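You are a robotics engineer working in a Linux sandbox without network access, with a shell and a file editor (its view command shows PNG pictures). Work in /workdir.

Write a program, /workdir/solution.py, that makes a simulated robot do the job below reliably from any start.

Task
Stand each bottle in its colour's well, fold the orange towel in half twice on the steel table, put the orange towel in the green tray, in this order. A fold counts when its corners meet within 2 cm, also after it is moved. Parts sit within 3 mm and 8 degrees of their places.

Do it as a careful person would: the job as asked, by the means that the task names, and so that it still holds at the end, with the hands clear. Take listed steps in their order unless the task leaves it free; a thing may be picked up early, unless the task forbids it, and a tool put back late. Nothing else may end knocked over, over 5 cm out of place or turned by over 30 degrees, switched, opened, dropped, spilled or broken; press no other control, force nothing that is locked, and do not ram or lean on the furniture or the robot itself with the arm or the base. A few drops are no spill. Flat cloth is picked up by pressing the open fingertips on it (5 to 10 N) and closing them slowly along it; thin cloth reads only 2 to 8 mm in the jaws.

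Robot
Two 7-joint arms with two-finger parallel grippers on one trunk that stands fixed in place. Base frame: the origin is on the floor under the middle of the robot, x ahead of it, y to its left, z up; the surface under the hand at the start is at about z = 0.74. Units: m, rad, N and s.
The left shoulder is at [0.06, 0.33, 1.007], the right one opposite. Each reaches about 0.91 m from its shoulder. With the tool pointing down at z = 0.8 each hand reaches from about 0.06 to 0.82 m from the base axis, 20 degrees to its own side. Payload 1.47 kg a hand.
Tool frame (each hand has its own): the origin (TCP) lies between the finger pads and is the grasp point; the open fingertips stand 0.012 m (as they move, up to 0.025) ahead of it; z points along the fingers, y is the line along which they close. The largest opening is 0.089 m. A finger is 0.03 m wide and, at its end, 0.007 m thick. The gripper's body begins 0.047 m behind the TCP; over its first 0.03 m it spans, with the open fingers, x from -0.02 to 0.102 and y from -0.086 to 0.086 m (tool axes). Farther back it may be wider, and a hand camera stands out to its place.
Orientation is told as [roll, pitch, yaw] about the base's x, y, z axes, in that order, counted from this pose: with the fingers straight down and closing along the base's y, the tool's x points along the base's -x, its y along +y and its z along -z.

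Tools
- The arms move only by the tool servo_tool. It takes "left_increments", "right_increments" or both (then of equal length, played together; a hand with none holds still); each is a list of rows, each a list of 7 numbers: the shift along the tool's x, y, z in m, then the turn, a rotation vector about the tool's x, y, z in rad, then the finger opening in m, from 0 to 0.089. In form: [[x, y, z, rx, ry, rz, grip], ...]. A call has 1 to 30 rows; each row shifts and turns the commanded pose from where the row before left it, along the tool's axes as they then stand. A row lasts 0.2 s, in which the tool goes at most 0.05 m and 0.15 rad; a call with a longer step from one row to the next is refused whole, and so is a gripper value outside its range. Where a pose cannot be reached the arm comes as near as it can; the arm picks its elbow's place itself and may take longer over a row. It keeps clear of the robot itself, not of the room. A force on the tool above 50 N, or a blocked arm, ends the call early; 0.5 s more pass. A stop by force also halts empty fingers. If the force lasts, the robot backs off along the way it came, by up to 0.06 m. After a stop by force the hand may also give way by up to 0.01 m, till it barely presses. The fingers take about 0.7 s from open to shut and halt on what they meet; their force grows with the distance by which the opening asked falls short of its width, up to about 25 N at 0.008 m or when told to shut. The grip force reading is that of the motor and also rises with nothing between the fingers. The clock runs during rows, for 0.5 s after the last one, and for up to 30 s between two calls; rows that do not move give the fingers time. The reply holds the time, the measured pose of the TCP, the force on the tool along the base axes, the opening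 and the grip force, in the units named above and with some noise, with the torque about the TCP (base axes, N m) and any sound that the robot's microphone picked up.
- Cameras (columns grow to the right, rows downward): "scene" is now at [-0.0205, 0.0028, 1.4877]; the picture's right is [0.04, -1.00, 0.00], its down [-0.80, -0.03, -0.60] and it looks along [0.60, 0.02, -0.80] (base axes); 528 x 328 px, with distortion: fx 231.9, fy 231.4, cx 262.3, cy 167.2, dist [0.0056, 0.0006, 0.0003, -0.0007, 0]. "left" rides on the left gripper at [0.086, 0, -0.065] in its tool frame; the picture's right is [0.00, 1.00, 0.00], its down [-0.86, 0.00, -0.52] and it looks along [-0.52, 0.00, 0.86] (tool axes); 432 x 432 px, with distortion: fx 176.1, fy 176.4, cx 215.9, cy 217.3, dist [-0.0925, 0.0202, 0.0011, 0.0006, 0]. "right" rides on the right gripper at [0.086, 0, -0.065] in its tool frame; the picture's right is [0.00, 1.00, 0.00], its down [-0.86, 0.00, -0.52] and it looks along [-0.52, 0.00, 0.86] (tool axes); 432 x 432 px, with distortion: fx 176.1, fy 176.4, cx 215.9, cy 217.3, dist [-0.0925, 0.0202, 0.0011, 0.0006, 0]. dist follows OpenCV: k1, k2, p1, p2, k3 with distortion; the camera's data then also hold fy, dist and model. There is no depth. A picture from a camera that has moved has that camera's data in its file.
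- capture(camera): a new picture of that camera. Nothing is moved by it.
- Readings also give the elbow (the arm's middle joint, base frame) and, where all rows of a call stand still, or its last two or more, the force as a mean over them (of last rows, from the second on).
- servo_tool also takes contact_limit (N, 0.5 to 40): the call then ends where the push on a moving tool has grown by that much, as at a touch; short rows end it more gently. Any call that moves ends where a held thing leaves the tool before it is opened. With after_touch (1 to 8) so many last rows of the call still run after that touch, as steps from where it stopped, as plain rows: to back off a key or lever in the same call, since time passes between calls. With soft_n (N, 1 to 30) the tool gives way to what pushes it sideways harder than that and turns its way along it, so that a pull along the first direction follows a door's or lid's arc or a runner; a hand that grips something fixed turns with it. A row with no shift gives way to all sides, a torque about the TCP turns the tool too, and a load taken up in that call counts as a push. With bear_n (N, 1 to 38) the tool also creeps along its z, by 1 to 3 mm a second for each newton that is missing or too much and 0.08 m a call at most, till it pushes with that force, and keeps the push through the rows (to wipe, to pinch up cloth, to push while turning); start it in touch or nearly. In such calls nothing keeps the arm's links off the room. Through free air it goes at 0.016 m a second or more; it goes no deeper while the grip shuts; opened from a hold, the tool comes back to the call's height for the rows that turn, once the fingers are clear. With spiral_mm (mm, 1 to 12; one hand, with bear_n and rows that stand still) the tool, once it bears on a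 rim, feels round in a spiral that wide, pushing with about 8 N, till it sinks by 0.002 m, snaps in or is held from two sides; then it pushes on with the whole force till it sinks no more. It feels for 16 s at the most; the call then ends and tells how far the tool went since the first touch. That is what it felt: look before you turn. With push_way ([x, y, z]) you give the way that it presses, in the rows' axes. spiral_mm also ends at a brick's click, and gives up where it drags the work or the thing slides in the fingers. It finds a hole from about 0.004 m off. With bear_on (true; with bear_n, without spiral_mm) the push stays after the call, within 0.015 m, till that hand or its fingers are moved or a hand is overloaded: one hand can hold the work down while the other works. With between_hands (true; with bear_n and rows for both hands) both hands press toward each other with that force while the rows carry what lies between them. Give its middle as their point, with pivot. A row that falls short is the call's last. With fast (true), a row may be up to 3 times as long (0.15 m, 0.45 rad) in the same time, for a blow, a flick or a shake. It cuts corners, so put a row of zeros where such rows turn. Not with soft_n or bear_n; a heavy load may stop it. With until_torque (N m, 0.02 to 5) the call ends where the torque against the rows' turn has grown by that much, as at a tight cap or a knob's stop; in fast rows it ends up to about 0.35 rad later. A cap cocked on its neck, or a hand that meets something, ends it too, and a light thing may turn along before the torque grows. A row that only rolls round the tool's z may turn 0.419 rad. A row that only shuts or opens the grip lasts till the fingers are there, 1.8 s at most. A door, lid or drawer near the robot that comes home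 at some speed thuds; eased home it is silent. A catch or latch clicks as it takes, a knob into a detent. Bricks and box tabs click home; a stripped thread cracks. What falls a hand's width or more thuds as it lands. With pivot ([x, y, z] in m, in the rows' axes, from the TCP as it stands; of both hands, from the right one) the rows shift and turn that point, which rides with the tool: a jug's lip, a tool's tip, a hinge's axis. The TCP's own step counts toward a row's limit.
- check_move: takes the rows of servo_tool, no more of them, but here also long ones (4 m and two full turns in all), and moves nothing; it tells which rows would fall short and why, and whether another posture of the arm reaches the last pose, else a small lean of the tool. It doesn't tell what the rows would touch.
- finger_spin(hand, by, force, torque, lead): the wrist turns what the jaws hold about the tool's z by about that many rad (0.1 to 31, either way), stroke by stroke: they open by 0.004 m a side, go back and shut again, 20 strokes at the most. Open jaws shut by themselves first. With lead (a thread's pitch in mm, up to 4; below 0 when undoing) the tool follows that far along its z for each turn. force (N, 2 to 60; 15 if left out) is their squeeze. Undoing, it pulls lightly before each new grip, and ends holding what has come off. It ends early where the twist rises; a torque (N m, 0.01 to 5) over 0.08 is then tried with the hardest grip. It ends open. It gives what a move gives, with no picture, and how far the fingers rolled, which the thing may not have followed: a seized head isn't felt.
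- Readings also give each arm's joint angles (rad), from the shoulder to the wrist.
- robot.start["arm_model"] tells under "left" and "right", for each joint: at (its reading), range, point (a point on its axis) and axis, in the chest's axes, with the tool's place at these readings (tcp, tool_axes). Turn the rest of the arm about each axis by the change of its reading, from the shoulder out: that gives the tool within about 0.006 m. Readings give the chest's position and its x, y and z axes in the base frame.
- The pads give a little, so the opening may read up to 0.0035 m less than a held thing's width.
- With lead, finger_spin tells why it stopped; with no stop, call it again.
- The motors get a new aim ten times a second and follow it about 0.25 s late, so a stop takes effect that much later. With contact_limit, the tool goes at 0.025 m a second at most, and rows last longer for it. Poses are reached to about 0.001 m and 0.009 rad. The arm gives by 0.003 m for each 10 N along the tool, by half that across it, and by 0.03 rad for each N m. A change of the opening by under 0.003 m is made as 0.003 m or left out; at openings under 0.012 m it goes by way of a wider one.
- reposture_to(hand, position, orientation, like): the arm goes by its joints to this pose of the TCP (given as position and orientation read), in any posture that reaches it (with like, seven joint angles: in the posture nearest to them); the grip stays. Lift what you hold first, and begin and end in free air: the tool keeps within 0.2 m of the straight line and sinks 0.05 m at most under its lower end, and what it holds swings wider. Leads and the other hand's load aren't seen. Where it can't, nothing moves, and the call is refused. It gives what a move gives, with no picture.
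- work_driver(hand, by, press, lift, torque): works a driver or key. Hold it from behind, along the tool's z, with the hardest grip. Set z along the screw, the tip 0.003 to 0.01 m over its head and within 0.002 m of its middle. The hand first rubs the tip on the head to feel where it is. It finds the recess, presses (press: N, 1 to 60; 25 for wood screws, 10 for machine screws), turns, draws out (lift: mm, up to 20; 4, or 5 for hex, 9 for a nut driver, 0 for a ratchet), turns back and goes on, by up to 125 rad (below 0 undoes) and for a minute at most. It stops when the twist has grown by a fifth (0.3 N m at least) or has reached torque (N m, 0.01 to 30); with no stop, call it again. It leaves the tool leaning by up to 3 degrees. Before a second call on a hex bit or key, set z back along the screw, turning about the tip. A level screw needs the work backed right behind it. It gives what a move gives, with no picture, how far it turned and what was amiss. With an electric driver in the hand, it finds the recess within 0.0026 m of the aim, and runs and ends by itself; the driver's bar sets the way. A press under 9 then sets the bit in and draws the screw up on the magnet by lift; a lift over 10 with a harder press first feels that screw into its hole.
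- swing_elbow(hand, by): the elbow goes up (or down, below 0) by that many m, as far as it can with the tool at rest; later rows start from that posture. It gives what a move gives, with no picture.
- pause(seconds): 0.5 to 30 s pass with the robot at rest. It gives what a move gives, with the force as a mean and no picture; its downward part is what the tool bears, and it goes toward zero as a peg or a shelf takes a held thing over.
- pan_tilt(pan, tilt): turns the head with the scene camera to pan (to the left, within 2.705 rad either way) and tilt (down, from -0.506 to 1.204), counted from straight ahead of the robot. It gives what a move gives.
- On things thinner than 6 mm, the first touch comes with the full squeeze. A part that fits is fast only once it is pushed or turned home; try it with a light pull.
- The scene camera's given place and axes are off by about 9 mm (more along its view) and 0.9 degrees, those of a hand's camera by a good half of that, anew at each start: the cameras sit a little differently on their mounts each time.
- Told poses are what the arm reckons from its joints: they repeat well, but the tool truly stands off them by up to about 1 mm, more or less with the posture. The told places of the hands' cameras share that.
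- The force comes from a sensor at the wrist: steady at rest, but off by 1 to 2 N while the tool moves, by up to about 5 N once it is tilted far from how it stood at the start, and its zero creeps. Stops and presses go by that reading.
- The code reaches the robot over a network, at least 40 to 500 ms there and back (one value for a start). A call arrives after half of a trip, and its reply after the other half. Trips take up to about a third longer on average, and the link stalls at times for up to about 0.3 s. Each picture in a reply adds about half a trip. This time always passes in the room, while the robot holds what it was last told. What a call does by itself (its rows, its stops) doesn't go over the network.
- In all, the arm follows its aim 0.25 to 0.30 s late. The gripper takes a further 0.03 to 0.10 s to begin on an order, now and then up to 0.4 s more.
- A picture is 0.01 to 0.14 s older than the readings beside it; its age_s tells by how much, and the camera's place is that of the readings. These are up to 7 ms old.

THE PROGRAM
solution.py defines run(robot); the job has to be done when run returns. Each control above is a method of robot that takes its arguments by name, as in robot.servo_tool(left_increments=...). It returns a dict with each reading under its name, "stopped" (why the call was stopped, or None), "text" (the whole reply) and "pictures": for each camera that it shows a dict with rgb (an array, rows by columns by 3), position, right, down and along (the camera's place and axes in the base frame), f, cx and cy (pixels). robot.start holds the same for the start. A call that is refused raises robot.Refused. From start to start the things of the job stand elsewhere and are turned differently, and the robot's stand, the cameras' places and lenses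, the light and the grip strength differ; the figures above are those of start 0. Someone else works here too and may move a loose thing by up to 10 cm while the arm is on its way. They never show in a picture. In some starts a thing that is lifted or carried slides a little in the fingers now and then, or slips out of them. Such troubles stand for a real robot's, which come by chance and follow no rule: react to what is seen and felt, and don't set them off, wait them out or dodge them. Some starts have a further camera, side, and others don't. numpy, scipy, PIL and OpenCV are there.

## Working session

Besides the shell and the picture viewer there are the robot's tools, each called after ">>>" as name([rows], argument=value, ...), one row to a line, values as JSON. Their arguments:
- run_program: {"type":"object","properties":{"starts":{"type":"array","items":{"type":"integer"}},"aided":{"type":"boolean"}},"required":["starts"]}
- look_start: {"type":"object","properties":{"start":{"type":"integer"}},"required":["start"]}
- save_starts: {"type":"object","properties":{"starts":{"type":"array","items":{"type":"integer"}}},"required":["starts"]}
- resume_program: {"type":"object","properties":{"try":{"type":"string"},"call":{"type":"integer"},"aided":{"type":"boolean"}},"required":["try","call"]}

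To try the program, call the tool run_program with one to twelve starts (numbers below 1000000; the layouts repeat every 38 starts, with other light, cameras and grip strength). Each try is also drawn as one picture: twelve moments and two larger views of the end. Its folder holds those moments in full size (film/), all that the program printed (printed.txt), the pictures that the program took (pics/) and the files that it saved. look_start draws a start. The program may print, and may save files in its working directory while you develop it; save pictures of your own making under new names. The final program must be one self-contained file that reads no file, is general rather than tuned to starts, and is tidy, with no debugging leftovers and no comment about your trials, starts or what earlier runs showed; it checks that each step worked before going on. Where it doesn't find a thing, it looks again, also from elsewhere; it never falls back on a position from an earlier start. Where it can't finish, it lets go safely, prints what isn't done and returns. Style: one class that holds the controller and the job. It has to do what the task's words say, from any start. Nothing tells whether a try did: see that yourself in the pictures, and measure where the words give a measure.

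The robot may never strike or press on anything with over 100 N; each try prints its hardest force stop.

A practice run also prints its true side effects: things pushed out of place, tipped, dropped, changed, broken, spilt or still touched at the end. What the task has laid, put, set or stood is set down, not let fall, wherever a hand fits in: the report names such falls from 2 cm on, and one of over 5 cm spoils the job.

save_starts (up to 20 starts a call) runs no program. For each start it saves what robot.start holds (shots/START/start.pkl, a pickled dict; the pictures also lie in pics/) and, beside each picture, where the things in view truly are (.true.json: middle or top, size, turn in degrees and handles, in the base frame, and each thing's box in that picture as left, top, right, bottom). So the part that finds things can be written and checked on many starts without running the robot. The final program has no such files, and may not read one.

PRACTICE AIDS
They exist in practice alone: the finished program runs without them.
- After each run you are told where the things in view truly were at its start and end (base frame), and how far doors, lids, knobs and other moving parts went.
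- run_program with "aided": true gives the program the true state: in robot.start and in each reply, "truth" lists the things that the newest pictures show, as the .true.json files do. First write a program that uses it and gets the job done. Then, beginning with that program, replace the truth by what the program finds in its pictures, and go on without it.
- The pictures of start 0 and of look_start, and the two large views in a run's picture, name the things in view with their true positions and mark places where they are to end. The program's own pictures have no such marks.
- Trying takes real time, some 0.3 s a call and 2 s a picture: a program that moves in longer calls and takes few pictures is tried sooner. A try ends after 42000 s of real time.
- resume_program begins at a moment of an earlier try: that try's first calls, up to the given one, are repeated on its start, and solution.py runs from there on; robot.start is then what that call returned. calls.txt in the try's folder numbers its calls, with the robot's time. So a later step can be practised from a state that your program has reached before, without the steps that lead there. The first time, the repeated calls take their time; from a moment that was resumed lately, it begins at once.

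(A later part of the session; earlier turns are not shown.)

```bash
cd /workdir; for d in runs/020_*; do echo -n "${d: -3} "; grep -m1 "pinch<second_fold.*bear_n.*w0.0[01]" $d/log.txt | sed 's/.*pinch<second_fold//; s/ q\[.*//' | tr '\n' ' '; grep -m1 "lifts_whole<second_fold" $d/log.txt | grep -o "w0.[0-9]*"| tr '\n' ' '; grep -A2 "pic.*lifts_whole<second" $d/log.txt | grep "T towel"; grep -B12 -m1 "pinch<second_fold" $d/log.txt | grep "T towel"; done
```

```text
799 801  l {'bear_n': 10} p[0.4163, -0.2735, 0.7676] F[0.0, 1.2, 9.8] M[0.17, -0.01, -0.02] w0.0073 g13 w0.0067    T towel [[0.465,-0.212,0.806],[0.465,-0.224,0.816],[0.474,0.111,0.743],[0.474,0.105,0.741]] dmax 342
   T towel [[0.466,-0.296,0.741],[0.473,-0.289,0.742],[0.47,0.132,0.743],[0.47,0.126,0.741]] dmax 428
804  l {'bear_n': 10} p[0.5168, -0.1882, 0.7667] F[-0.8, 1.7, 10.1] M[0.14, 0.0, 0.02] w0.0072 g11 w0.0067    T towel [[0.565,-0.129,0.807],[0.565,-0.142,0.817],[0.574,0.195,0.743],[0.574,0.188,0.741]] dmax 345
   T towel [[0.567,-0.213,0.741],[0.574,-0.206,0.742],[0.571,0.216,0.743],[0.57,0.209,0.741]] dmax 429
806  l {'bear_n': 10} p[0.4119, -0.2809, 0.7666] F[1.4, -1.1, 8.9] M[0.12, 0.06, 0.0] w0.0076 g9 w0.0076    T towel [[0.462,-0.223,0.808],[0.462,-0.234,0.816],[0.472,0.104,0.743],[0.472,0.097,0.741]] dmax 345
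   T towel [[0.463,-0.307,0.741],[0.47,-0.301,0.741],[0.469,0.122,0.743],[0.469,0.115,0.741]] dmax 429
810  r {'bear_n': 10} p[0.514, -0.3104, 0.7667] F[-1.3, -1.8, 10.1] M[0.08, -0.1, 0.0] w0.0080 g11 w0.0072    T towel [[0.561,-0.259,0.818],[0.56,-0.264,0.826],[0.57,0.064,0.743],[0.568,0.059,0.741]] dmax 338
   T towel [[0.564,-0.339,0.741],[0.569,-0.331,0.742],[0.569,0.086,0.743],[0.566,0.08,0.741]] dmax 425
811  l {'bear_n': 10} p[0.4137, -0.2686, 0.767] F[-0.8, 1.7, 9.9] M[0.06, -0.11, -0.01] w0.0067 g14 w0.0067    T towel [[0.46,-0.209,0.806],[0.46,-0.223,0.817],[0.471,0.115,0.743],[0.471,0.109,0.741]] dmax 346
   T towel [[0.463,-0.293,0.741],[0.47,-0.286,0.742],[0.47,0.136,0.743],[0.469,0.13,0.741]] dmax 429
819  l {'bear_n': 10} p[0.4145, -0.1146, 0.7668] F[-1.2, 1.1, 10.5] M[0.08, -0.15, 0.02] w0.0073 g11 w0.0068    T towel [[0.462,-0.058,0.81],[0.462,-0.069,0.823],[0.473,0.267,0.742],[0.471,0.261,0.741]] dmax 345
   T towel [[0.464,-0.142,0.741],[0.472,-0.134,0.741],[0.47,0.287,0.742],[0.468,0.281,0.741]] dmax 429
823  l {'bear_n': 10} p[0.4135, -0.1712, 0.7667] F[0.7, 1.2, 8.8] M[0.05, 0.12, -0.01] w0.0072 g13 w0.0072    T towel [[0.462,-0.112,0.807],[0.462,-0.124,0.816],[0.473,0.215,0.743],[0.473,0.208,0.741]] dmax 346
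   T towel [[0.464,-0.198,0.741],[0.47,-0.191,0.741],[0.47,0.231,0.743],[0.47,0.224,0.741]] dmax 429
824  l {'bear_n': 10} p[0.4625, -0.1084, 0.7668] F[0.1, 1.0, 9.8] M[0.15, 0.05, 0.01] w0.0080 g14 w0.0064    T towel [[0.51,-0.05,0.809],[0.51,-0.062,0.818],[0.52,0.272,0.743],[0.52,0.266,0.741]] dmax 342
   T towel [[0.513,-0.136,0.741],[0.52,-0.129,0.742],[0.517,0.293,0.743],[0.517,0.287,0.741]] dmax 429
827  l {'bear_n': 10} p[0.5126, -0.1808, 0.7668] F[0.3, 1.3, 10.5] M[-0.02, -0.05, -0.01] w0.0070 g12 w0.0067    T towel [[0.564,-0.124,0.809],[0.561,-0.135,0.82],[0.572,0.205,0.743],[0.572,0.198,0.741]] dmax 348
   T towel [[0.565,-0.207,0.741],[0.57,-0.2,0.742],[0.569,0.222,0.743],[0.569,0.216,0.741]] dmax 429
830  l {'bear_n': 10} p[0.5141, -0.1867, 0.7665] F[0.7, 2.1, 10.1] M[0.06, 0.05, 0.02] w0.0077 g12 w0.0072    T towel [[0.566,-0.128,0.806],[0.564,-0.141,0.816],[0.574,0.2,0.743],[0.573,0.196,0.741]] dmax 348
   T towel [[0.566,-0.212,0.741],[0.573,-0.203,0.742],[0.569,0.215,0.743],[0.568,0.211,0.741]] dmax 427
831  r {'bear_n': 10} p[0.4625, -0.2874, 0.7666] F[-0.4, -1.1, 11.1] M[0.12, 0.04, 0.01] w0.0068 g20 w0.0061    T towel [[0.51,-0.232,0.81],[0.509,-0.243,0.82],[0.521,0.091,0.743],[0.52,0.085,0.741]] dmax 342
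   T towel [[0.513,-0.315,0.741],[0.52,-0.308,0.742],[0.518,0.113,0.743],[0.518,0.107,0.741]] dmax 428
```

```bash
cd /workdir && wc -l src/* dev/*.py && cat src/a_head.py src/e_ctrl.py
```

```text
   198 src/a_head.py
   194 src/b_cam.py
   132 src/c_bottle.py
    55 src/d_cloth.py
   175 src/e_ctrl.py
   288 src/f_bottles.py
   297 src/g_towel.py
    30 dev/base0.py
    88 dev/base1.py
    18 dev/brief.py
    30 dev/cloth1.py
    84 dev/cloth2.py
    30 dev/cloth3.py
    44 dev/cloth4.py
    10 dev/corn.py
    40 dev/exp.py
    47 dev/exp18.py
    17 dev/geo.py
     3 dev/keys.py
     1 dev/keys37.py
    17 dev/kin.py
     6 dev/layouts.py
    14 dev/lib.py
   115 dev/mock.py
    10 dev/mont.py
    27 dev/plan.py
    19 dev/show.py
    10 dev/sp.py
    29 dev/stats.py
    14 dev/t1.py
    15 dev/t10.py
    16 dev/t11.py
    16 dev/t12.py
    19 dev/t13.py
     9 dev/t14.py
     6 dev/t2.py
    44 dev/t3.py
    23 dev/t4.py
    34 dev/t5.py
    10 dev/t6.py
    11 dev/t7.py
    21 dev/t8.py
    13 dev/t9.py
     1 dev/trays.py
     6 dev/truth.py
    37 dev/wrap.py
  2323 total
"""Stand seven bottles in their wells, fold the towel twice and lay it in the tray."""
from types import SimpleNamespace

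import cv2
import numpy as np
from scipy.ndimage import gaussian_filter1d, map_coordinates, maximum_filter
from scipy.optimize import least_squares
from scipy.spatial.transform import Rotation

UP = np.array([0.0, 0.0, 1.0])
AHEAD = np.array([1.0, 0.0, 0.0])
LEFT = np.array([0.0, 1.0, 0.0])
TABLE = 0.74

# The bottles, in the order of their wells from left to right.
NAMES = ("red", "yellow", "blue", "green", "white", "purple", "pink")
RADIUS = np.array([0.032, 0.027, 0.040, 0.022, 0.035, 0.025, 0.030]) / 2
HEIGHT = np.array([0.089, 0.079, 0.069, 0.094, 0.074, 0.084, 0.064])
WHITE = NAMES.index("white")
LABEL = 0.027                   # the height at which a label begins
CAP = 0.9 * RADIUS - 0.0008     # the radius of each cap
# Hue in degrees, the spread of that hue, and the least saturation.
HUES = {"red": (0, 9, 0.30), "yellow": (49, 13, 0.30), "blue": (220, 20, 0.25), "green": (124, 22, 0.22),
        "purple": (272, 22, 0.22), "pink": (-20, 11, 0.22), "towel": (21, 11, 0.40), "tray": (93, 24, 0.08)}

# The rack: the height of its top, the pitch of the wells, the width of the ring round each.
RACK_TOP = TABLE + 0.0303
PITCH = 0.055
RING = 0.0071
WELL_DEPTH = 0.026
# How far the table reaches from the middle well toward the robot, and to each side.
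TABLE_FRONT, TABLE_SIDE = 0.39, 0.62

TOWEL = np.array([0.28, 0.42])
HANG = 0.153                    # how far the twice folded towel hangs below the fingertips
TRAY = np.array([0.28, 0.22])
TRAY_FLOOR, TRAY_RIM = TABLE + 0.004, TABLE + 0.03

OPEN = 0.089
LOOK_DOWN = 0.54                # the lean at which a hand's camera looks straight down
CARRY = TABLE + 0.115           # a carried bottle's foot, or a fingertip, clears every bottle at this height

CAMERA = np.array([0.086, 0.0, -0.065])
DOWNWARD = np.diag([-1.0, 1.0, -1.0])
HANDS = ("left", "right")
PARK = {"left": np.array([0.36, 0.46, 1.02]), "right": np.array([0.40, -0.42, 1.02])}
SHOULDER = {"left": np.array([0.06, 0.33, 1.007]), "right": np.array([0.06, -0.33, 1.007])}


# ---------------------------------------------------------------- geometry

def unit(v):
    return v / np.linalg.norm(v)


def at(p, z):
    return np.array([p[0], p[1], z])


def level(angle):
    return np.array([np.cos(angle), np.sin(angle), 0.0])


def bearing(v):
    return np.arctan2(v[1], v[0])


def wrap(angle, period=2 * np.pi):
    return (angle + period / 2) % period - period / 2


def turn(vector):
    return cv2.Rodrigues(np.asarray(vector, float))[0]


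def turn_vector(matrix):
    return Rotation.from_matrix(matrix).as_rotvec()


def tool(head, lean=0.0):
    """Tool axes with the camera toward `head` and the fingers leaning that way by `lean`."""
    c, s = np.cos(lean), np.sin(lean)
    return turn(UP * head) @ np.array([[c, 0, s], [0, -1, 0], [s, 0, -c]])


def tilted(axes, way, angle):
    """The same axes, tilted so that the fingers point toward the level direction `way`."""
    return turn(np.cross(way, UP) * angle) @ axes


def tip_reach(width):
    """How far the fingertips stand ahead of the TCP."""
    return np.interp(width, [0, 0.02, 0.04, 0.06, 0.089], [0.025, 0.0245, 0.023, 0.020, 0.012])


def grid(*axes):
    return np.stack(np.meshgrid(*axes, indexing="ij"), -1)


def ramp(value, low, high):
    return np.clip((value - low) / (high - low), 0, 1)


def circle(count):
    angles = np.linspace(0, 2 * np.pi, count, endpoint=False)
    return np.c_[np.cos(angles), np.sin(angles), 0 * angles]


def other(hand):
    return HANDS[hand == "left"]


def tips_at(point, axes):
    """The pose of a shut hand whose fingertips are at `point`."""
    return point - axes[:, 2] * 0.024, axes


def inner_tip_at(point, axes, outward, roll, width, reach=None):
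    """The pose, rolled about the level axes' x, that has the pad edge of the finger opposite `outward` at `point`."""
    rolled = tilted(axes, -outward, roll)
    across = outward * np.cos(roll) - UP * np.sin(roll)
    return point + across * width / 2 - rolled[:, 2] * (tip_reach(width) if reach is None else reach), rolled


def row(start, goal, width):
    """The servo_tool row that leads from one pose to another."""
    return [*map(float, (goal[0] - start[0]) @ start[1]), *map(float, turn_vector(start[1].T @ goal[1])), float(width)]


def still(width, count=1):
    return [[0.0] * 6 + [float(width)]] * count


def swing_between(hand, start, goal):
    """Split a change of pose into a swing about the vertical that keeps the wrist in range, and the rest."""
    sides = [bearing(place - SHOULDER[hand]) for place, _ in (start, goal)]
    heads = [bearing(axes[:, 1]) + np.pi / 2 for _, axes in (start, goal)]
    swing = wrap(heads[1] - sides[1]) - wrap(heads[0] - sides[0]) + wrap(sides[1] - sides[0])
    return swing, turn_vector(start[1].T @ turn(-UP * swing) @ goal[1])


# ---------------------------------------------------------------- the arm and the room it needs

def forward(arm, joints):
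    """The tool's place and axes, and each joint's point and axis, in the chest's frame."""
    rotation, shift, points, axes = np.eye(3), np.zeros(3), [], []
    for point, axis, angle in zip(np.array(arm["point"]), np.array(arm["axis"]), joints - arm["at"]):
        points.append(rotation @ point + shift)
        axes.append(rotation @ axis)
        step = turn(unit(axis) * angle)
        shift, rotation = shift + rotation @ (point - step @ point), rotation @ step
    return rotation @ arm["tcp"] + shift, rotation @ np.array(arm["tool_axes"]).T, np.array(points), np.array(axes)


def inverse(arm, hand, place, axes):
    """Joint angles, elbow up, for a pose in the chest's frame; None if it is out of reach."""
    mirror = 1 if hand == "right" else -1
    side = bearing(place - arm["point"][0])
    joints = np.array([mirror * side, 0.2, 0, 1.9, 0, 1.0, -mirror * wrap(bearing(axes[:, 1]) + np.pi / 2 - side)])
    low, high = np.array(arm["range"]).T
    for _ in range(40):
        tcp, rotation, points, hinges = forward(arm, joints)
        error = np.r_[place - tcp, 0.3 * cv2.Rodrigues(axes @ rotation.T)[0].ravel(), -0.03 * joints[2]]
        if abs(error).max() < 2e-4:
            break
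        jacobian = np.vstack([np.cross(hinges, tcp - points).T, 0.3 * hinges.T, 0.03 * np.eye(7)[2]])
        change = np.linalg.solve(jacobian.T @ jacobian + 1e-4 * np.eye(7), jacobian.T @ error)
        joints = np.clip(joints + change * min(1, 0.4 / (abs(change).max() + 1e-9)), low + 0.1, high - 0.1)
    return joints if np.linalg.norm(error[:6]) < 0.002 else None


def hand_boxes(width):
    """Boxes round the fingers, the palm, the camera and the wrist, in tool axes: (box, low or high, xyz)."""
    tip, boxes = tip_reach(width), []
    for front, back, thick, wide in ((0, 0.02, 0.010, 0.016), (0.02, 0.036, 0.013, 0.016),
                                     (0.036, 0.047, 0.023, 0.018), (0.047, 0.08, 0.038, 0.02)):
        boxes += [[[-wide, y, tip - back], [wide, y + thick, tip - front]] for y in (width / 2, -width / 2 - thick)]
    return np.array(boxes + [[[-0.04, -0.065, -0.16], [0.04, 0.065, -0.05]],
                             [[0.0, -0.04, -0.11], [0.104, 0.04, -0.047]],
                             [[-0.05, -0.05, -0.28], [0.05, 0.05, -0.16]]])


def box_corners(boxes):
    return np.array([grid(*box.T).reshape(-1, 3) for box in boxes]).reshape(-1, 3)


def box_distance(points, low, high):
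    """The distance of points from a box; below zero inside it."""
    beyond = np.maximum(low - points, points - high)
    return np.linalg.norm(np.maximum(beyond, 0), axis=-1) + np.minimum(beyond.max(-1), 0)


def bottle_surface(k, foot, axis):
    side = unit(np.cross(axis, AHEAD if axis[2] > 0.7 else UP))
    ring = circle(10)[:, :2] @ np.array([side, np.cross(axis, side)]) * RADIUS[k]
    body = [foot + axis * t + ring for t in np.linspace(0, HEIGHT[k] - 0.016, 7)]
    return np.vstack(body + [foot + axis * HEIGHT[k] + share * ring for share in (0.3, 0.82)])


class Job:
    """The controller and the job."""

    def __init__(self, robot):
        self.robot = robot
        self.state = robot.start
        self.arms = robot.start["arm_model"]
        self.chest = np.array(robot.start["chest position"], float)
        self.width = {hand: min(OPEN, robot.start[hand + "_width"]) for hand in HANDS}
        self.mounts = {hand: np.zeros(6) for hand in HANDS}
        self.rack = self.tray = self.towel = None
        self.bottles = {}       # foot and axis of each bottle that has been found
        self.seated = set()
        self.done = []

    # ------------------------------------------------------------ moving

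    def pose(self, hand):
        axes = Rotation.from_euler("xyz", self.state[hand + "_orientation"]).as_matrix() @ DOWNWARD
        return np.array(self.state[hand + "_position"], float), axes

    def play(self, rows, **options):
        """Play rows for one hand or both; returns why they were stopped, or None."""
        for first in range(0, max(map(len, rows.values())), 30):
            part = {hand: each[first:first + 30] for hand, each in rows.items()}
            self.state = self.robot.servo_tool(**{hand + "_increments": part[hand] for hand in part}, **options)
            self.width.update({hand: part[hand][-1][6] for hand in part})
            if self.state["stopped"]:
                break
        return self.state["stopped"]

    def follow(self, paths, width=None, speed=0.045, spin=0.145, rest=0, **options):
        """Lead each hand through its list of poses, in step; returns why the move was stopped, or None."""
        widths = {hand: self.width[hand] if width is None else width for hand in paths}
        now = {hand: self.pose(hand) for hand in paths}
        rows = {hand: [] for hand in paths}
        for goals in zip(*paths.values()):
            legs = [(hand, now[hand], goal, *swing_between(hand, now[hand], goal)) for hand, goal in zip(paths, goals)]
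            count = 1 + int(max(max(np.linalg.norm(goal[0] - start[0]) / speed,
                                    np.linalg.norm(UP * swing + start[1] @ tilt) / spin)
                                for _, start, goal, swing, tilt in legs))
            for hand, start, goal, swing, tilt in legs:
                for s in np.arange(1, count + 1) / count:
                    pose = start[0] + (goal[0] - start[0]) * s, turn(UP * swing * s) @ start[1] @ turn(tilt * s)
                    rows[hand].append(row(now[hand], pose, widths[hand]))
                    now[hand] = pose
        return self.play({hand: rows[hand] + still(widths[hand], rest) for hand in paths}, **options)

    def move(self, hand, *poses, **options):
        return self.follow({hand: poses}, **options)

    def is_at(self, hand, pose, within=0.008):
        place, axes = self.pose(hand)
        return np.linalg.norm(place - pose[0]) < within and np.linalg.norm(turn_vector(axes.T @ pose[1])) < 0.05

    def go(self, hand, *poses, **options):
        """Move through free air and make sure of the arrival; returns whether the hand got there."""
        if self.move(hand, *poses, **options):
            return False
        return self.is_at(hand, poses[-1]) or (not self.move(hand, poses[-1], **options) and self.is_at(hand, poses[-1]))

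    def rise(self, hand, z=CARRY + 0.04, **options):
        place, axes = self.pose(hand)
        return place[2] > z - 0.005 or not self.move(hand, (at(place, z), axes), **options)

    def fingers(self, hands, width, rest=3, **options):
        return self.play({hand: still(width, rest) for hand in hands}, **options)

    def joints_for(self, hand, pose):
        return inverse(self.arms[hand], hand, pose[0] - self.chest, pose[1])

    def reaches(self, hand, *poses, spare=0.012):
        """Whether the arm reaches all these poses without stretching out or folding up."""
        for place, axes in poses:
            wrist = place - axes[:, 2] * 0.25 - SHOULDER[hand]
            if (np.linalg.norm(wrist) > 0.76 or np.hypot(*wrist[:2]) < 0.17
                    or self.joints_for(hand, (place + unit(wrist) * spare, axes)) is None):
                return False
        return True

    def reposture(self, hand, pose):
        """Go to a pose high over the table by the joints, ending with the elbow up."""
        joints = self.joints_for(hand, pose)
        like = {} if joints is None else {"like": joints.tolist()}
        orientation = Rotation.from_matrix(pose[1] @ DOWNWARD).as_euler("xyz").tolist()
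        try:
            self.state = self.robot.reposture_to(hand=hand, position=pose[0].tolist(), orientation=orientation, **like)
        except self.robot.Refused:
            self.move(hand, pose)

    def lane(self, place):
        """The nearest place at which a hand can travel and turn well clear of the bottles and of the card behind them."""
        return np.array([min(place[0], self.rack[0] - 0.14), place[1], max(place[2], CARRY + 0.1)])

    def travel(self, hand, goal, **options):
        """Bring a hand to the lane in front of a goal; it goes by the joints, since rows let the elbow wander."""
        place, axes = self.pose(hand)
        poses = [(at(place, self.lane(place)[2]), axes), (self.lane(place), axes)]
        if np.linalg.norm(poses[1][0] - place) > 0.005 or options:
            self.move(hand, *poses, **options)
        self.reposture(hand, (self.lane(goal[0]), goal[1]))

    def park(self, hand):
        pose = PARK[hand], tool(0, 0.2)
        if not self.is_at(hand, pose, 0.02):
            self.travel(hand, pose)

    # ------------------------------------------------------------ looking

    def look(self, hand):
        picture = self.robot.capture(camera=hand)["pictures"][hand]
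        view = new_view(picture, hand, self.pose(hand), self.state[hand + "_width"])
        return balance(mounted(view, self.mounts[hand]))

    def look_from(self, hand, x, y, head=0.0, lean=LOOK_DOWN, z=1.0):
        """A picture from about this place, drawn into the range that suits the arm."""
        offset = at([x, y], 0) - at(SHOULDER[hand], 0)
        place = at(SHOULDER[hand] + unit(offset) * np.clip(np.linalg.norm(offset), 0.32, 0.66), z)
        pose = place, tool(head, lean)
        self.travel(hand, pose)
        self.move(hand, pose, width=OPEN, rest=1)
        return self.look(hand)

    def find_the_rack(self):
        views = []
        for hand, x, y in (("right", 0.42, -0.35), ("left", 0.36, 0.38)):
            self.reposture(hand, (np.array([x, y, 1.02]), tool(0, LOOK_DOWN)))
            views.append(self.look(hand))
        self.rack, rings = find_rack(views)
        for y in (0.0, -0.2, 0.15):
            if rings >= 3:
                break
            views.append(self.look_from("right", 0.5, y, z=1.06))
            self.rack, rings = find_rack(views)
        if rings < 2:
            raise RuntimeError("the rack was not found")
        self.tray = self.find_patch("tray", TRAY_RIM, TRAY, views[0])

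    def find_patch(self, name, z, size, view=None):
        """The outline of the tray or the towel, all of it in sight; the right hand looks until it has it."""
        aim = self.rack[:3] - (0.15, 0.4, 0) if name == "tray" else self.rack[:3] - (0.22, 0, 0)
        found = None
        for shift in ((0, 0), (0.03, 0.05), (-0.03, -0.1), (0.05, 0.15)):
            if view is None:
                self.park("left")
                view = self.look_from("right", aim[0] - 0.16 + shift[0], aim[1] + shift[1], z=1.05)
            patch, view = outline([view], name, z, self.rack), None
            if patch and patch.whole and (size is None or abs(patch.size - size).max() < 0.03):
                return patch
            if patch:
                aim, found = patch.centre, patch
        if found is None:
            raise RuntimeError(f"the {name} was not found")
        return found

    def calibrate_cameras(self):
        """Look at the rings from four sides with each hand, to learn how its camera sits."""
        views = []
        for _ in range(2):
            for hand in ("right", "left"):
                self.park(other(hand))
                toward = at(self.rack[:3] - SHOULDER[hand], 0)
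                way, mirror = unit(toward), 1 if hand == "left" else -1
                for back, z, spin, lean, tilt in ((0.16, 0.98, -1.6, 0.45, 0.25), (0.10, 0.99, 0, 0.7, 0),
                                                  (0.16, 0.98, 1.6, 0.1, 0.25), (0.3, 1.1, 0, LOOK_DOWN, 0)):
                    axes = tilted(tool(bearing(way) + mirror * spin, lean), way, tilt)
                    camera = at(SHOULDER[hand] + way * min(np.linalg.norm(toward) - back, 0.66), z)
                    self.move(hand, (camera - axes @ CAMERA, axes), width=OPEN, rest=1)
                    views.append(self.look(hand))
            self.rack, self.mounts, support = calibrate(views, self.rack, self.mounts)
            if min(support.values()) >= 8:
                return
        raise RuntimeError("the wells could not be made out")
```

```bash
cd /workdir && cat src/g_towel.py
```

```text
    # ------------------------------------------------------------ the towel

    def find_towel(self, size=None):
        self.towel = self.find_patch("towel", TABLE + 0.003, size)
        return self.towel

    def towel_is(self, size):
        return abs(self.towel.size - size).max() < 0.022 and self.towel.fill > 0.9

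    def uncover_wells(self):
        """If the towel lies on the rack, press on it near its front edge and draw it off."""
        for _ in range(4):
            self.park("left")
            view = self.look_from("right", self.rack[0] - 0.36, self.rack[1], z=1.05)
            rack, rings = find_rack([view])
            if rings >= 2:
                self.rack = rack
            self.towel = outline([view], "towel", TABLE + 0.003, self.rack) or self.find_towel()
            high = outline([view], "towel", RACK_TOP, self.rack)
            overlap = np.percentile(high.border[:, 0], 98) - self.rack[0] + 0.042 if high else 0.0
            if overlap <= 0:
                return
            towel, width = self.towel, 0.06
            point = at(towel.centre - towel.u * (towel.size[0] / 2 - 0.05), TABLE + tip_reach(width))
            axes = tool(bearing(towel.u))
            self.travel("right", (point, axes))
            self.move("right", (point + UP * 0.025, axes), width=width)
            self.move("right", (point - UP * 0.015, axes), speed=0.003, contact_limit=2.5)
            pull = min(overlap + 0.025, point[0] - self.rack[0] + TABLE_FRONT - 0.03)
            place = self.pose("right")[0]
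            self.move("right", (place - towel.u * pull, axes), speed=0.005, bear_n=4)
            self.rise("right")

    def pinch(self, aims, width, force):
        """Press the open fingertips on the cloth and shut them slowly; aims has a point and axes for each hand."""
        def over(point, gap):
            return at(point, TABLE + tip_reach(width) + gap)

        self.follow({hand: [(over(point, gap), axes) for gap in (0.05, 0.02, 0.012, 0.005)]
                     for hand, (point, axes) in aims.items()}, width, speed=0.04)
        self.fingers(aims, width, rest=4, bear_n=force)
        widths = [*np.linspace(width, 0.013, int(np.ceil((width - 0.013) / 0.007)) + 1)[1:], 0.0]
        self.play({hand: [still(each)[0] for each in widths] for hand in aims}, bear_n=force)
        return all(self.state[hand + "_width"] > 0.0012 for hand in aims)

    def edge_pinch(self, hand, inner, outward, axes, width, force=8.0):
        """Pinch a stack by its edge: one fingertip holds it at `inner`, the other sweeps the table toward it."""
        def pose(opening, step, lift=0.0, reach=None):
            roll = np.arcsin(min(0.3, step / (opening + 0.007)))
            return inner_tip_at(inner + UP * (step + lift), axes, outward, roll, opening, reach)

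        def loads():
            return np.array(self.state[hand + "_ft_force"]), np.array(self.state[hand + "_moment"])

        step = 0.0055
        self.move(hand, *[pose(width, step, lift) for lift in (0.06, 0.02, 0.01, 0.003)], width=width, speed=0.04, rest=2)
        idle = loads()
        self.fingers([hand], width, rest=4, bear_n=force, bear_on=True)
        # Roll the hand until the fingertip on the table bears a little more than the one on the stack.
        for _ in range(4):
            push, moment = (now - before for now, before in zip(loads(), idle))
            moment = moment - np.cross(self.pose(hand)[1][:, 2] * 0.02, push)
            excess = 0.25 - moment @ np.cross(UP, outward) / (width / 2 + 0.0035) / max(push[2], 1)
            if abs(excess) < 0.25:
                break
            change = -0.0015 * np.clip(excess, -1, 1)
            rows = [row(pose(width, step), pose(width, step + change, -change / 2), width)] + still(width, 3)
            self.play({hand: rows}, bear_n=force, bear_on=True)
            step += change
        openings = np.linspace(width, 0.014, int((width - 0.014) / 0.0035) + 1)
        poses = [pose(each, step, reach=(tip_reach(each) + tip_reach(width)) / 2) for each in openings]
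        self.play({hand: [*map(row, poses, poses[1:], openings[1:])] + still(0.0)}, bear_n=force)
        return self.state[hand + "_width"] > 0.003

    def release_end(self, hand, inner, outward, axes):
        """Lay the pinched end of a stack down, tipped forward so that it springs flat, and draw the fingers off."""
        self.move(hand, inner_tip_at(inner + UP * 0.014, axes, outward, -0.35, 0.008), speed=0.015)
        self.fingers([hand], 0.035)
        place, rolled = self.pose(hand)
        back = place - rolled[:, 2] * 0.045
        self.move(hand, (back, rolled), (at(back, CARRY + 0.03), axes), speed=0.02)

    def lifts_whole(self, hand, inner, outward, axes, beyond):
        """Raise a pinched end a little and see that no layer has stayed on the table, `beyond` the inner finger."""
        if self.move(hand, tips_at(inner - outward * 0.04 + UP * 0.08, axes), speed=0.02):
            return False
        view = self.look(hand)
        spots = inner + grid(beyond - np.array([0.012, 0.02, 0.028]), np.linspace(-0.03, 0.05, 9)).reshape(-1, 2) @ (
            np.array([outward, axes[:, 0]]))
        left = sample(mask(view, "towel"), project(view, spots)).mean()
        print("peek", left)
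        return left < 0.5 and self.state[hand + "_width"] > 0.0012

    def settle_over(self, aims, measure, width):
        """Bring the hands over their aims and measure these again from there, since the towel may have been moved.

        Returns the measured aims, or None if the towel is no longer where it was.
        """
        for hand, aim in aims.items():
            self.travel(hand, aim)
        self.follow({hand: [(at(point, CARRY + 0.01), axes)] for hand, (point, axes) in aims.items()}, width, rest=1)
        measured = {hand: measure(hand, self.look(hand)) for hand in aims}
        if any(point is None or np.linalg.norm(point - aims[hand][0]) > 0.02 for hand, point in measured.items()):
            return None
        return {hand: (measured[hand], aims[hand][1]) for hand in aims}

    def flipping_hand(self, centre, u, spare):
        """The hand that can turn over a strip lying round `centre`, or None."""
        v, axes, line = np.cross(UP, u), tool(bearing(u)), centre + u * 0.012
        poses = (tips_at(line - v * 0.195, axes), tips_at(line - v * 0.195 + UP * 0.08, axes),
                 tips_at(line + v * 0.17 + UP * 0.02, tilted(axes, -v, 0.45)))
        return next((hand for hand in HANDS if self.reaches(hand, *poses, spare=spare)), None)

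    def strip_place(self):
        """Where the crease of the first fold is to lie: near the table's front, as far right as the tray allows."""
        x = self.rack[0] - TABLE_FRONT + 0.05
        rim = self.tray.border[self.tray.border[:, 0] < x + 0.19]
        least = max(rim[:, 1].max(initial=-1) + TOWEL[1] / 2 + 0.045, -0.12)
        places = [np.array([x, y, TABLE]) for y in least + np.arange(0, 0.2, 0.01)]
        return next((place for place in places if self.flipping_hand(place + AHEAD * 0.07, AHEAD, 0.02)), places[0])

    def first_fold(self):
        """Both hands lift the towel by its middle line, so that it hangs doubled, and lay it down toward the robot."""
        towel, width, half = self.towel, 0.047, TOWEL[0] / 2
        u, outward = towel.u, {"left": towel.v, "right": -towel.v}

        def measure(hand, view):
            side = towel.centre + outward[hand] * towel.size[1] / 2
            edge = towel_edge(view, side, outward[hand], 0.002)
            ends = [towel_edge(view, side - outward[hand] * 0.03 + s * u * half, s * u, 0.002) for s in (-1, 1)]
            if edge is None or any(end is None for end in ends):
                return None
            return edge - outward[hand] * 0.02 + u * (((ends[0] + ends[1]) / 2 - edge) @ u)

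        self.park("right")
        aims = {hand: (towel.centre + way * (towel.size[1] / 2 - 0.02), tool(bearing(-way))) for hand, way in outward.items()}
        aims = self.settle_over(aims, measure, width)
        if aims is None:
            return
        if not self.pinch(aims, width, 7):
            self.fingers(HANDS, width)
            return self.follow({hand: [(at(aims[hand][0], CARRY + 0.05), aims[hand][1])] for hand in HANDS})
        grips = {hand: self.pose(hand)[0] for hand in HANDS}
        span = np.linalg.norm(grips["left"] - grips["right"])
        crease, hang, low = self.strip_place(), TABLE + 0.007 + half, TABLE + 0.034
        run = hang - low + 0.02

        def both(ahead, z):
            return {hand: (at(crease + AHEAD * ahead + LEFT * side * span / 2, z), tool(-side * np.pi / 2))
                    for hand, side in zip(HANDS, (1, -1))}

        def lead(*stations, **options):
            return self.follow({hand: [station[hand] for station in stations] for hand in HANDS}, **options)

        lifted = {hand: (at(grips[hand], hang + 0.02), aims[hand][1]) for hand in HANDS}
        lead(lifted, speed=0.025)
        lead(both(run + 0.015, hang + 0.02), speed=0.025, rest=2)
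        lead(both(run + 0.015, hang + 0.003), both(run - 0.04, hang - 0.02), both(0, low), speed=0.02)
        self.fingers(HANDS, 0.025)
        lead(both(-0.015, low + 0.01), both(-0.015, CARRY + 0.05), speed=0.04)

    def end_point(self, view, patch, sign, thickness, inset):
        """The point on the left (sign 1) or right end of a folded towel that lies `inset` from its open side."""
        corner = patch.centre + patch.u * patch.size[0] / 2 + sign * patch.v * patch.size[1] / 2
        side = towel_edge(view, corner - sign * patch.v * 0.025, patch.u, thickness)
        if side is None:
            return None
        return towel_edge(view, side + sign * patch.v * 0.025 - patch.u * inset, sign * patch.v, thickness)

    def second_fold(self):
        """One hand pinches the right end of the strip and turns it over onto the left end."""
        strip, width, inset, short = self.towel, 0.05, 0.061, 0.051
        v, axes = strip.v, tool(bearing(strip.u))
        line = strip.centre + strip.u * (strip.size[0] / 2 - inset)
        start, end = line - v * strip.size[1] / 2, line + v * strip.size[1] / 2
        rolled = tilted(axes, -v, 0.45)
        hand = self.flipping_hand(strip.centre, strip.u, 0.012) or self.flipping_hand(strip.centre, strip.u, 0.0) or "left"
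        self.park(other(hand))

        def measure(_, view):
            edge = self.end_point(view, strip, -1, 0.004, inset)
            return None if edge is None else edge + v * (0.0425 - width / 2)

        aims = self.settle_over({hand: (start + v * 0.018, axes)}, measure, width)
        if aims is None:
            return
        point = aims[hand][0]
        if not (self.pinch(aims, width, 10) and self.lifts_whole(hand, point + v * width / 2, -v, axes, 0.0425)):
            return self.release_end(hand, point + v * width / 2, -v, axes)
        top = at((start + end) / 2, TABLE + 0.147)
        self.move(hand, tips_at(top - v * 0.03, axes), tips_at(top + v * 0.03, axes), speed=0.02)
        seen = self.end_point(self.look(hand), strip, 1, 0.004, inset)
        print("flip end", end, seen)
        end = end + v * 0.008 if seen is None else seen
        self.move(hand, tips_at(at(end - v * short, TABLE + 0.0214), rolled), speed=0.02)
        self.fingers([hand], 0.028)
        back = self.pose(hand)[0] - rolled[:, 2] * 0.035
        self.move(hand, (back, rolled), (at(back, CARRY + 0.045), axes), speed=0.025)

    def lift_packet(self, hand):
        """Pinch the open end of the folded towel and lift it until it hangs free; returns whether it does."""
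        packet, inset, depth, width = self.towel, 0.063, 0.052, 0.061
        v, axes = packet.v, tool(bearing(packet.u))
        edge = packet.centre + packet.u * (packet.size[0] / 2 - inset) + v * packet.size[1] / 2

        def measure(_, view):
            point = self.end_point(view, packet, 1, 0.005, inset)
            return None if point is None else point - v * 0.02

        self.park(other(hand))
        aims = self.settle_over({hand: (edge - v * 0.02, axes)}, measure, width)
        if aims is None:
            return False
        inner = aims[hand][0] + v * (0.02 - depth)
        print("packet edge", aims[hand][0] + v * 0.02)
        if not (self.edge_pinch(hand, inner, v, axes, width) and self.lifts_whole(hand, inner, v, axes, depth)):
            self.release_end(hand, inner, v, axes)
            return False
        return not self.move(hand, tips_at(at(inner - v * 0.113, TABLE + HANG + 0.07), axes), speed=0.025)

    def hang_over(self, hand, centre, way):
        """Bring the hanging towel to where it touches down if it is to lie round `centre`, its open end toward `way`."""
        axes = tool(bearing(way) - np.pi / 2)
        place = at(centre + way * (0.033 - HANG) + axes[:, 0] * 0.01, TABLE + HANG + 0.07)
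        return self.go(hand, tips_at(place, axes), speed=0.03, spin=0.12, rest=2)

    def lay_packet(self, hand, centre, way):
        """Draw the hanging towel down along the surface, the same side up as before."""
        axes = tool(bearing(way) - np.pi / 2)
        inner = centre + way * 0.053 + axes[:, 0] * 0.01
        path = ((-HANG - 0.02, HANG + 0.005), (-HANG + 0.035, HANG - 0.02), (-0.02, 0.045))
        self.move(hand, *[tips_at(inner + way * ahead + UP * up, axes) for ahead, up in path], speed=0.02)
        self.release_end(hand, inner, way, axes)

    def carry_to_tray(self):
        """Lay the folded towel in the tray; if the right hand can't reach its open end, the left brings it nearer."""
        packet = self.towel
        inner = packet.centre + packet.u * 0.01 + packet.v * (packet.size[1] / 2 - 0.052)
        axes = tool(bearing(packet.u))
        if not self.reaches("right", inner_tip_at(inner + UP * 0.006, axes, packet.v, 0.3, 0.012), spare=0.005):
            centre = self.strip_place() + AHEAD * 0.08 - LEFT * 0.04
            if self.lift_packet("left") and self.hang_over("left", centre, LEFT):
                self.lay_packet("left", centre, LEFT)
            return False
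        if not self.lift_packet("right"):
            return False
        for _ in range(3):
            self.hang_over("right", self.tray.centre, self.tray.u)
            tray = outline([self.look("right")], "tray", TRAY_RIM, self.rack)
            print("tray", self.tray.centre, tray and (tray.centre, tray.size, tray.whole))
            if not tray or abs(tray.size - TRAY).max() > 0.03 or np.linalg.norm(tray.centre - self.tray.centre) < 0.012:
                break
            self.tray = tray
        self.lay_packet("right", at(self.tray.centre, TRAY_FLOOR), self.tray.u)
        return True

    def fold_the_towel(self):
        sizes = TOWEL, TOWEL / [2, 1], TOWEL / 2
        self.tray = self.find_patch("tray", TRAY_RIM, TRAY)
        for _ in range(9):
            self.find_towel()
            print("towel", self.towel.centre, self.towel.size, self.towel.fill)
            if self.towel_is(sizes[2]):
                return True
            if self.towel_is(sizes[0]):
                self.first_fold()
            elif self.towel_is(sizes[1]):
                self.second_fold()
            else:
                break
        return False

    def put_towel_in_tray(self):
        for _ in range(6):
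            if self.carry_to_tray():
                self.rise("right")
                self.look_from("right", self.tray.centre[0] - 0.14, self.tray.centre[1], z=1.0)
                return True
            self.find_towel()
        return False

    # ------------------------------------------------------------ the job

    def work(self):
        self.find_the_rack()
        self.uncover_wells()
        self.calibrate_cameras()
        print("rack", self.rack, self.mounts)
        print("bottles", self.rack_the_bottles())
        print("fold", self.fold_the_towel())
        print("tray", self.put_towel_in_tray())
        for hand in HANDS:
            self.park(hand)


def run(robot):
    Job(robot).work()
```

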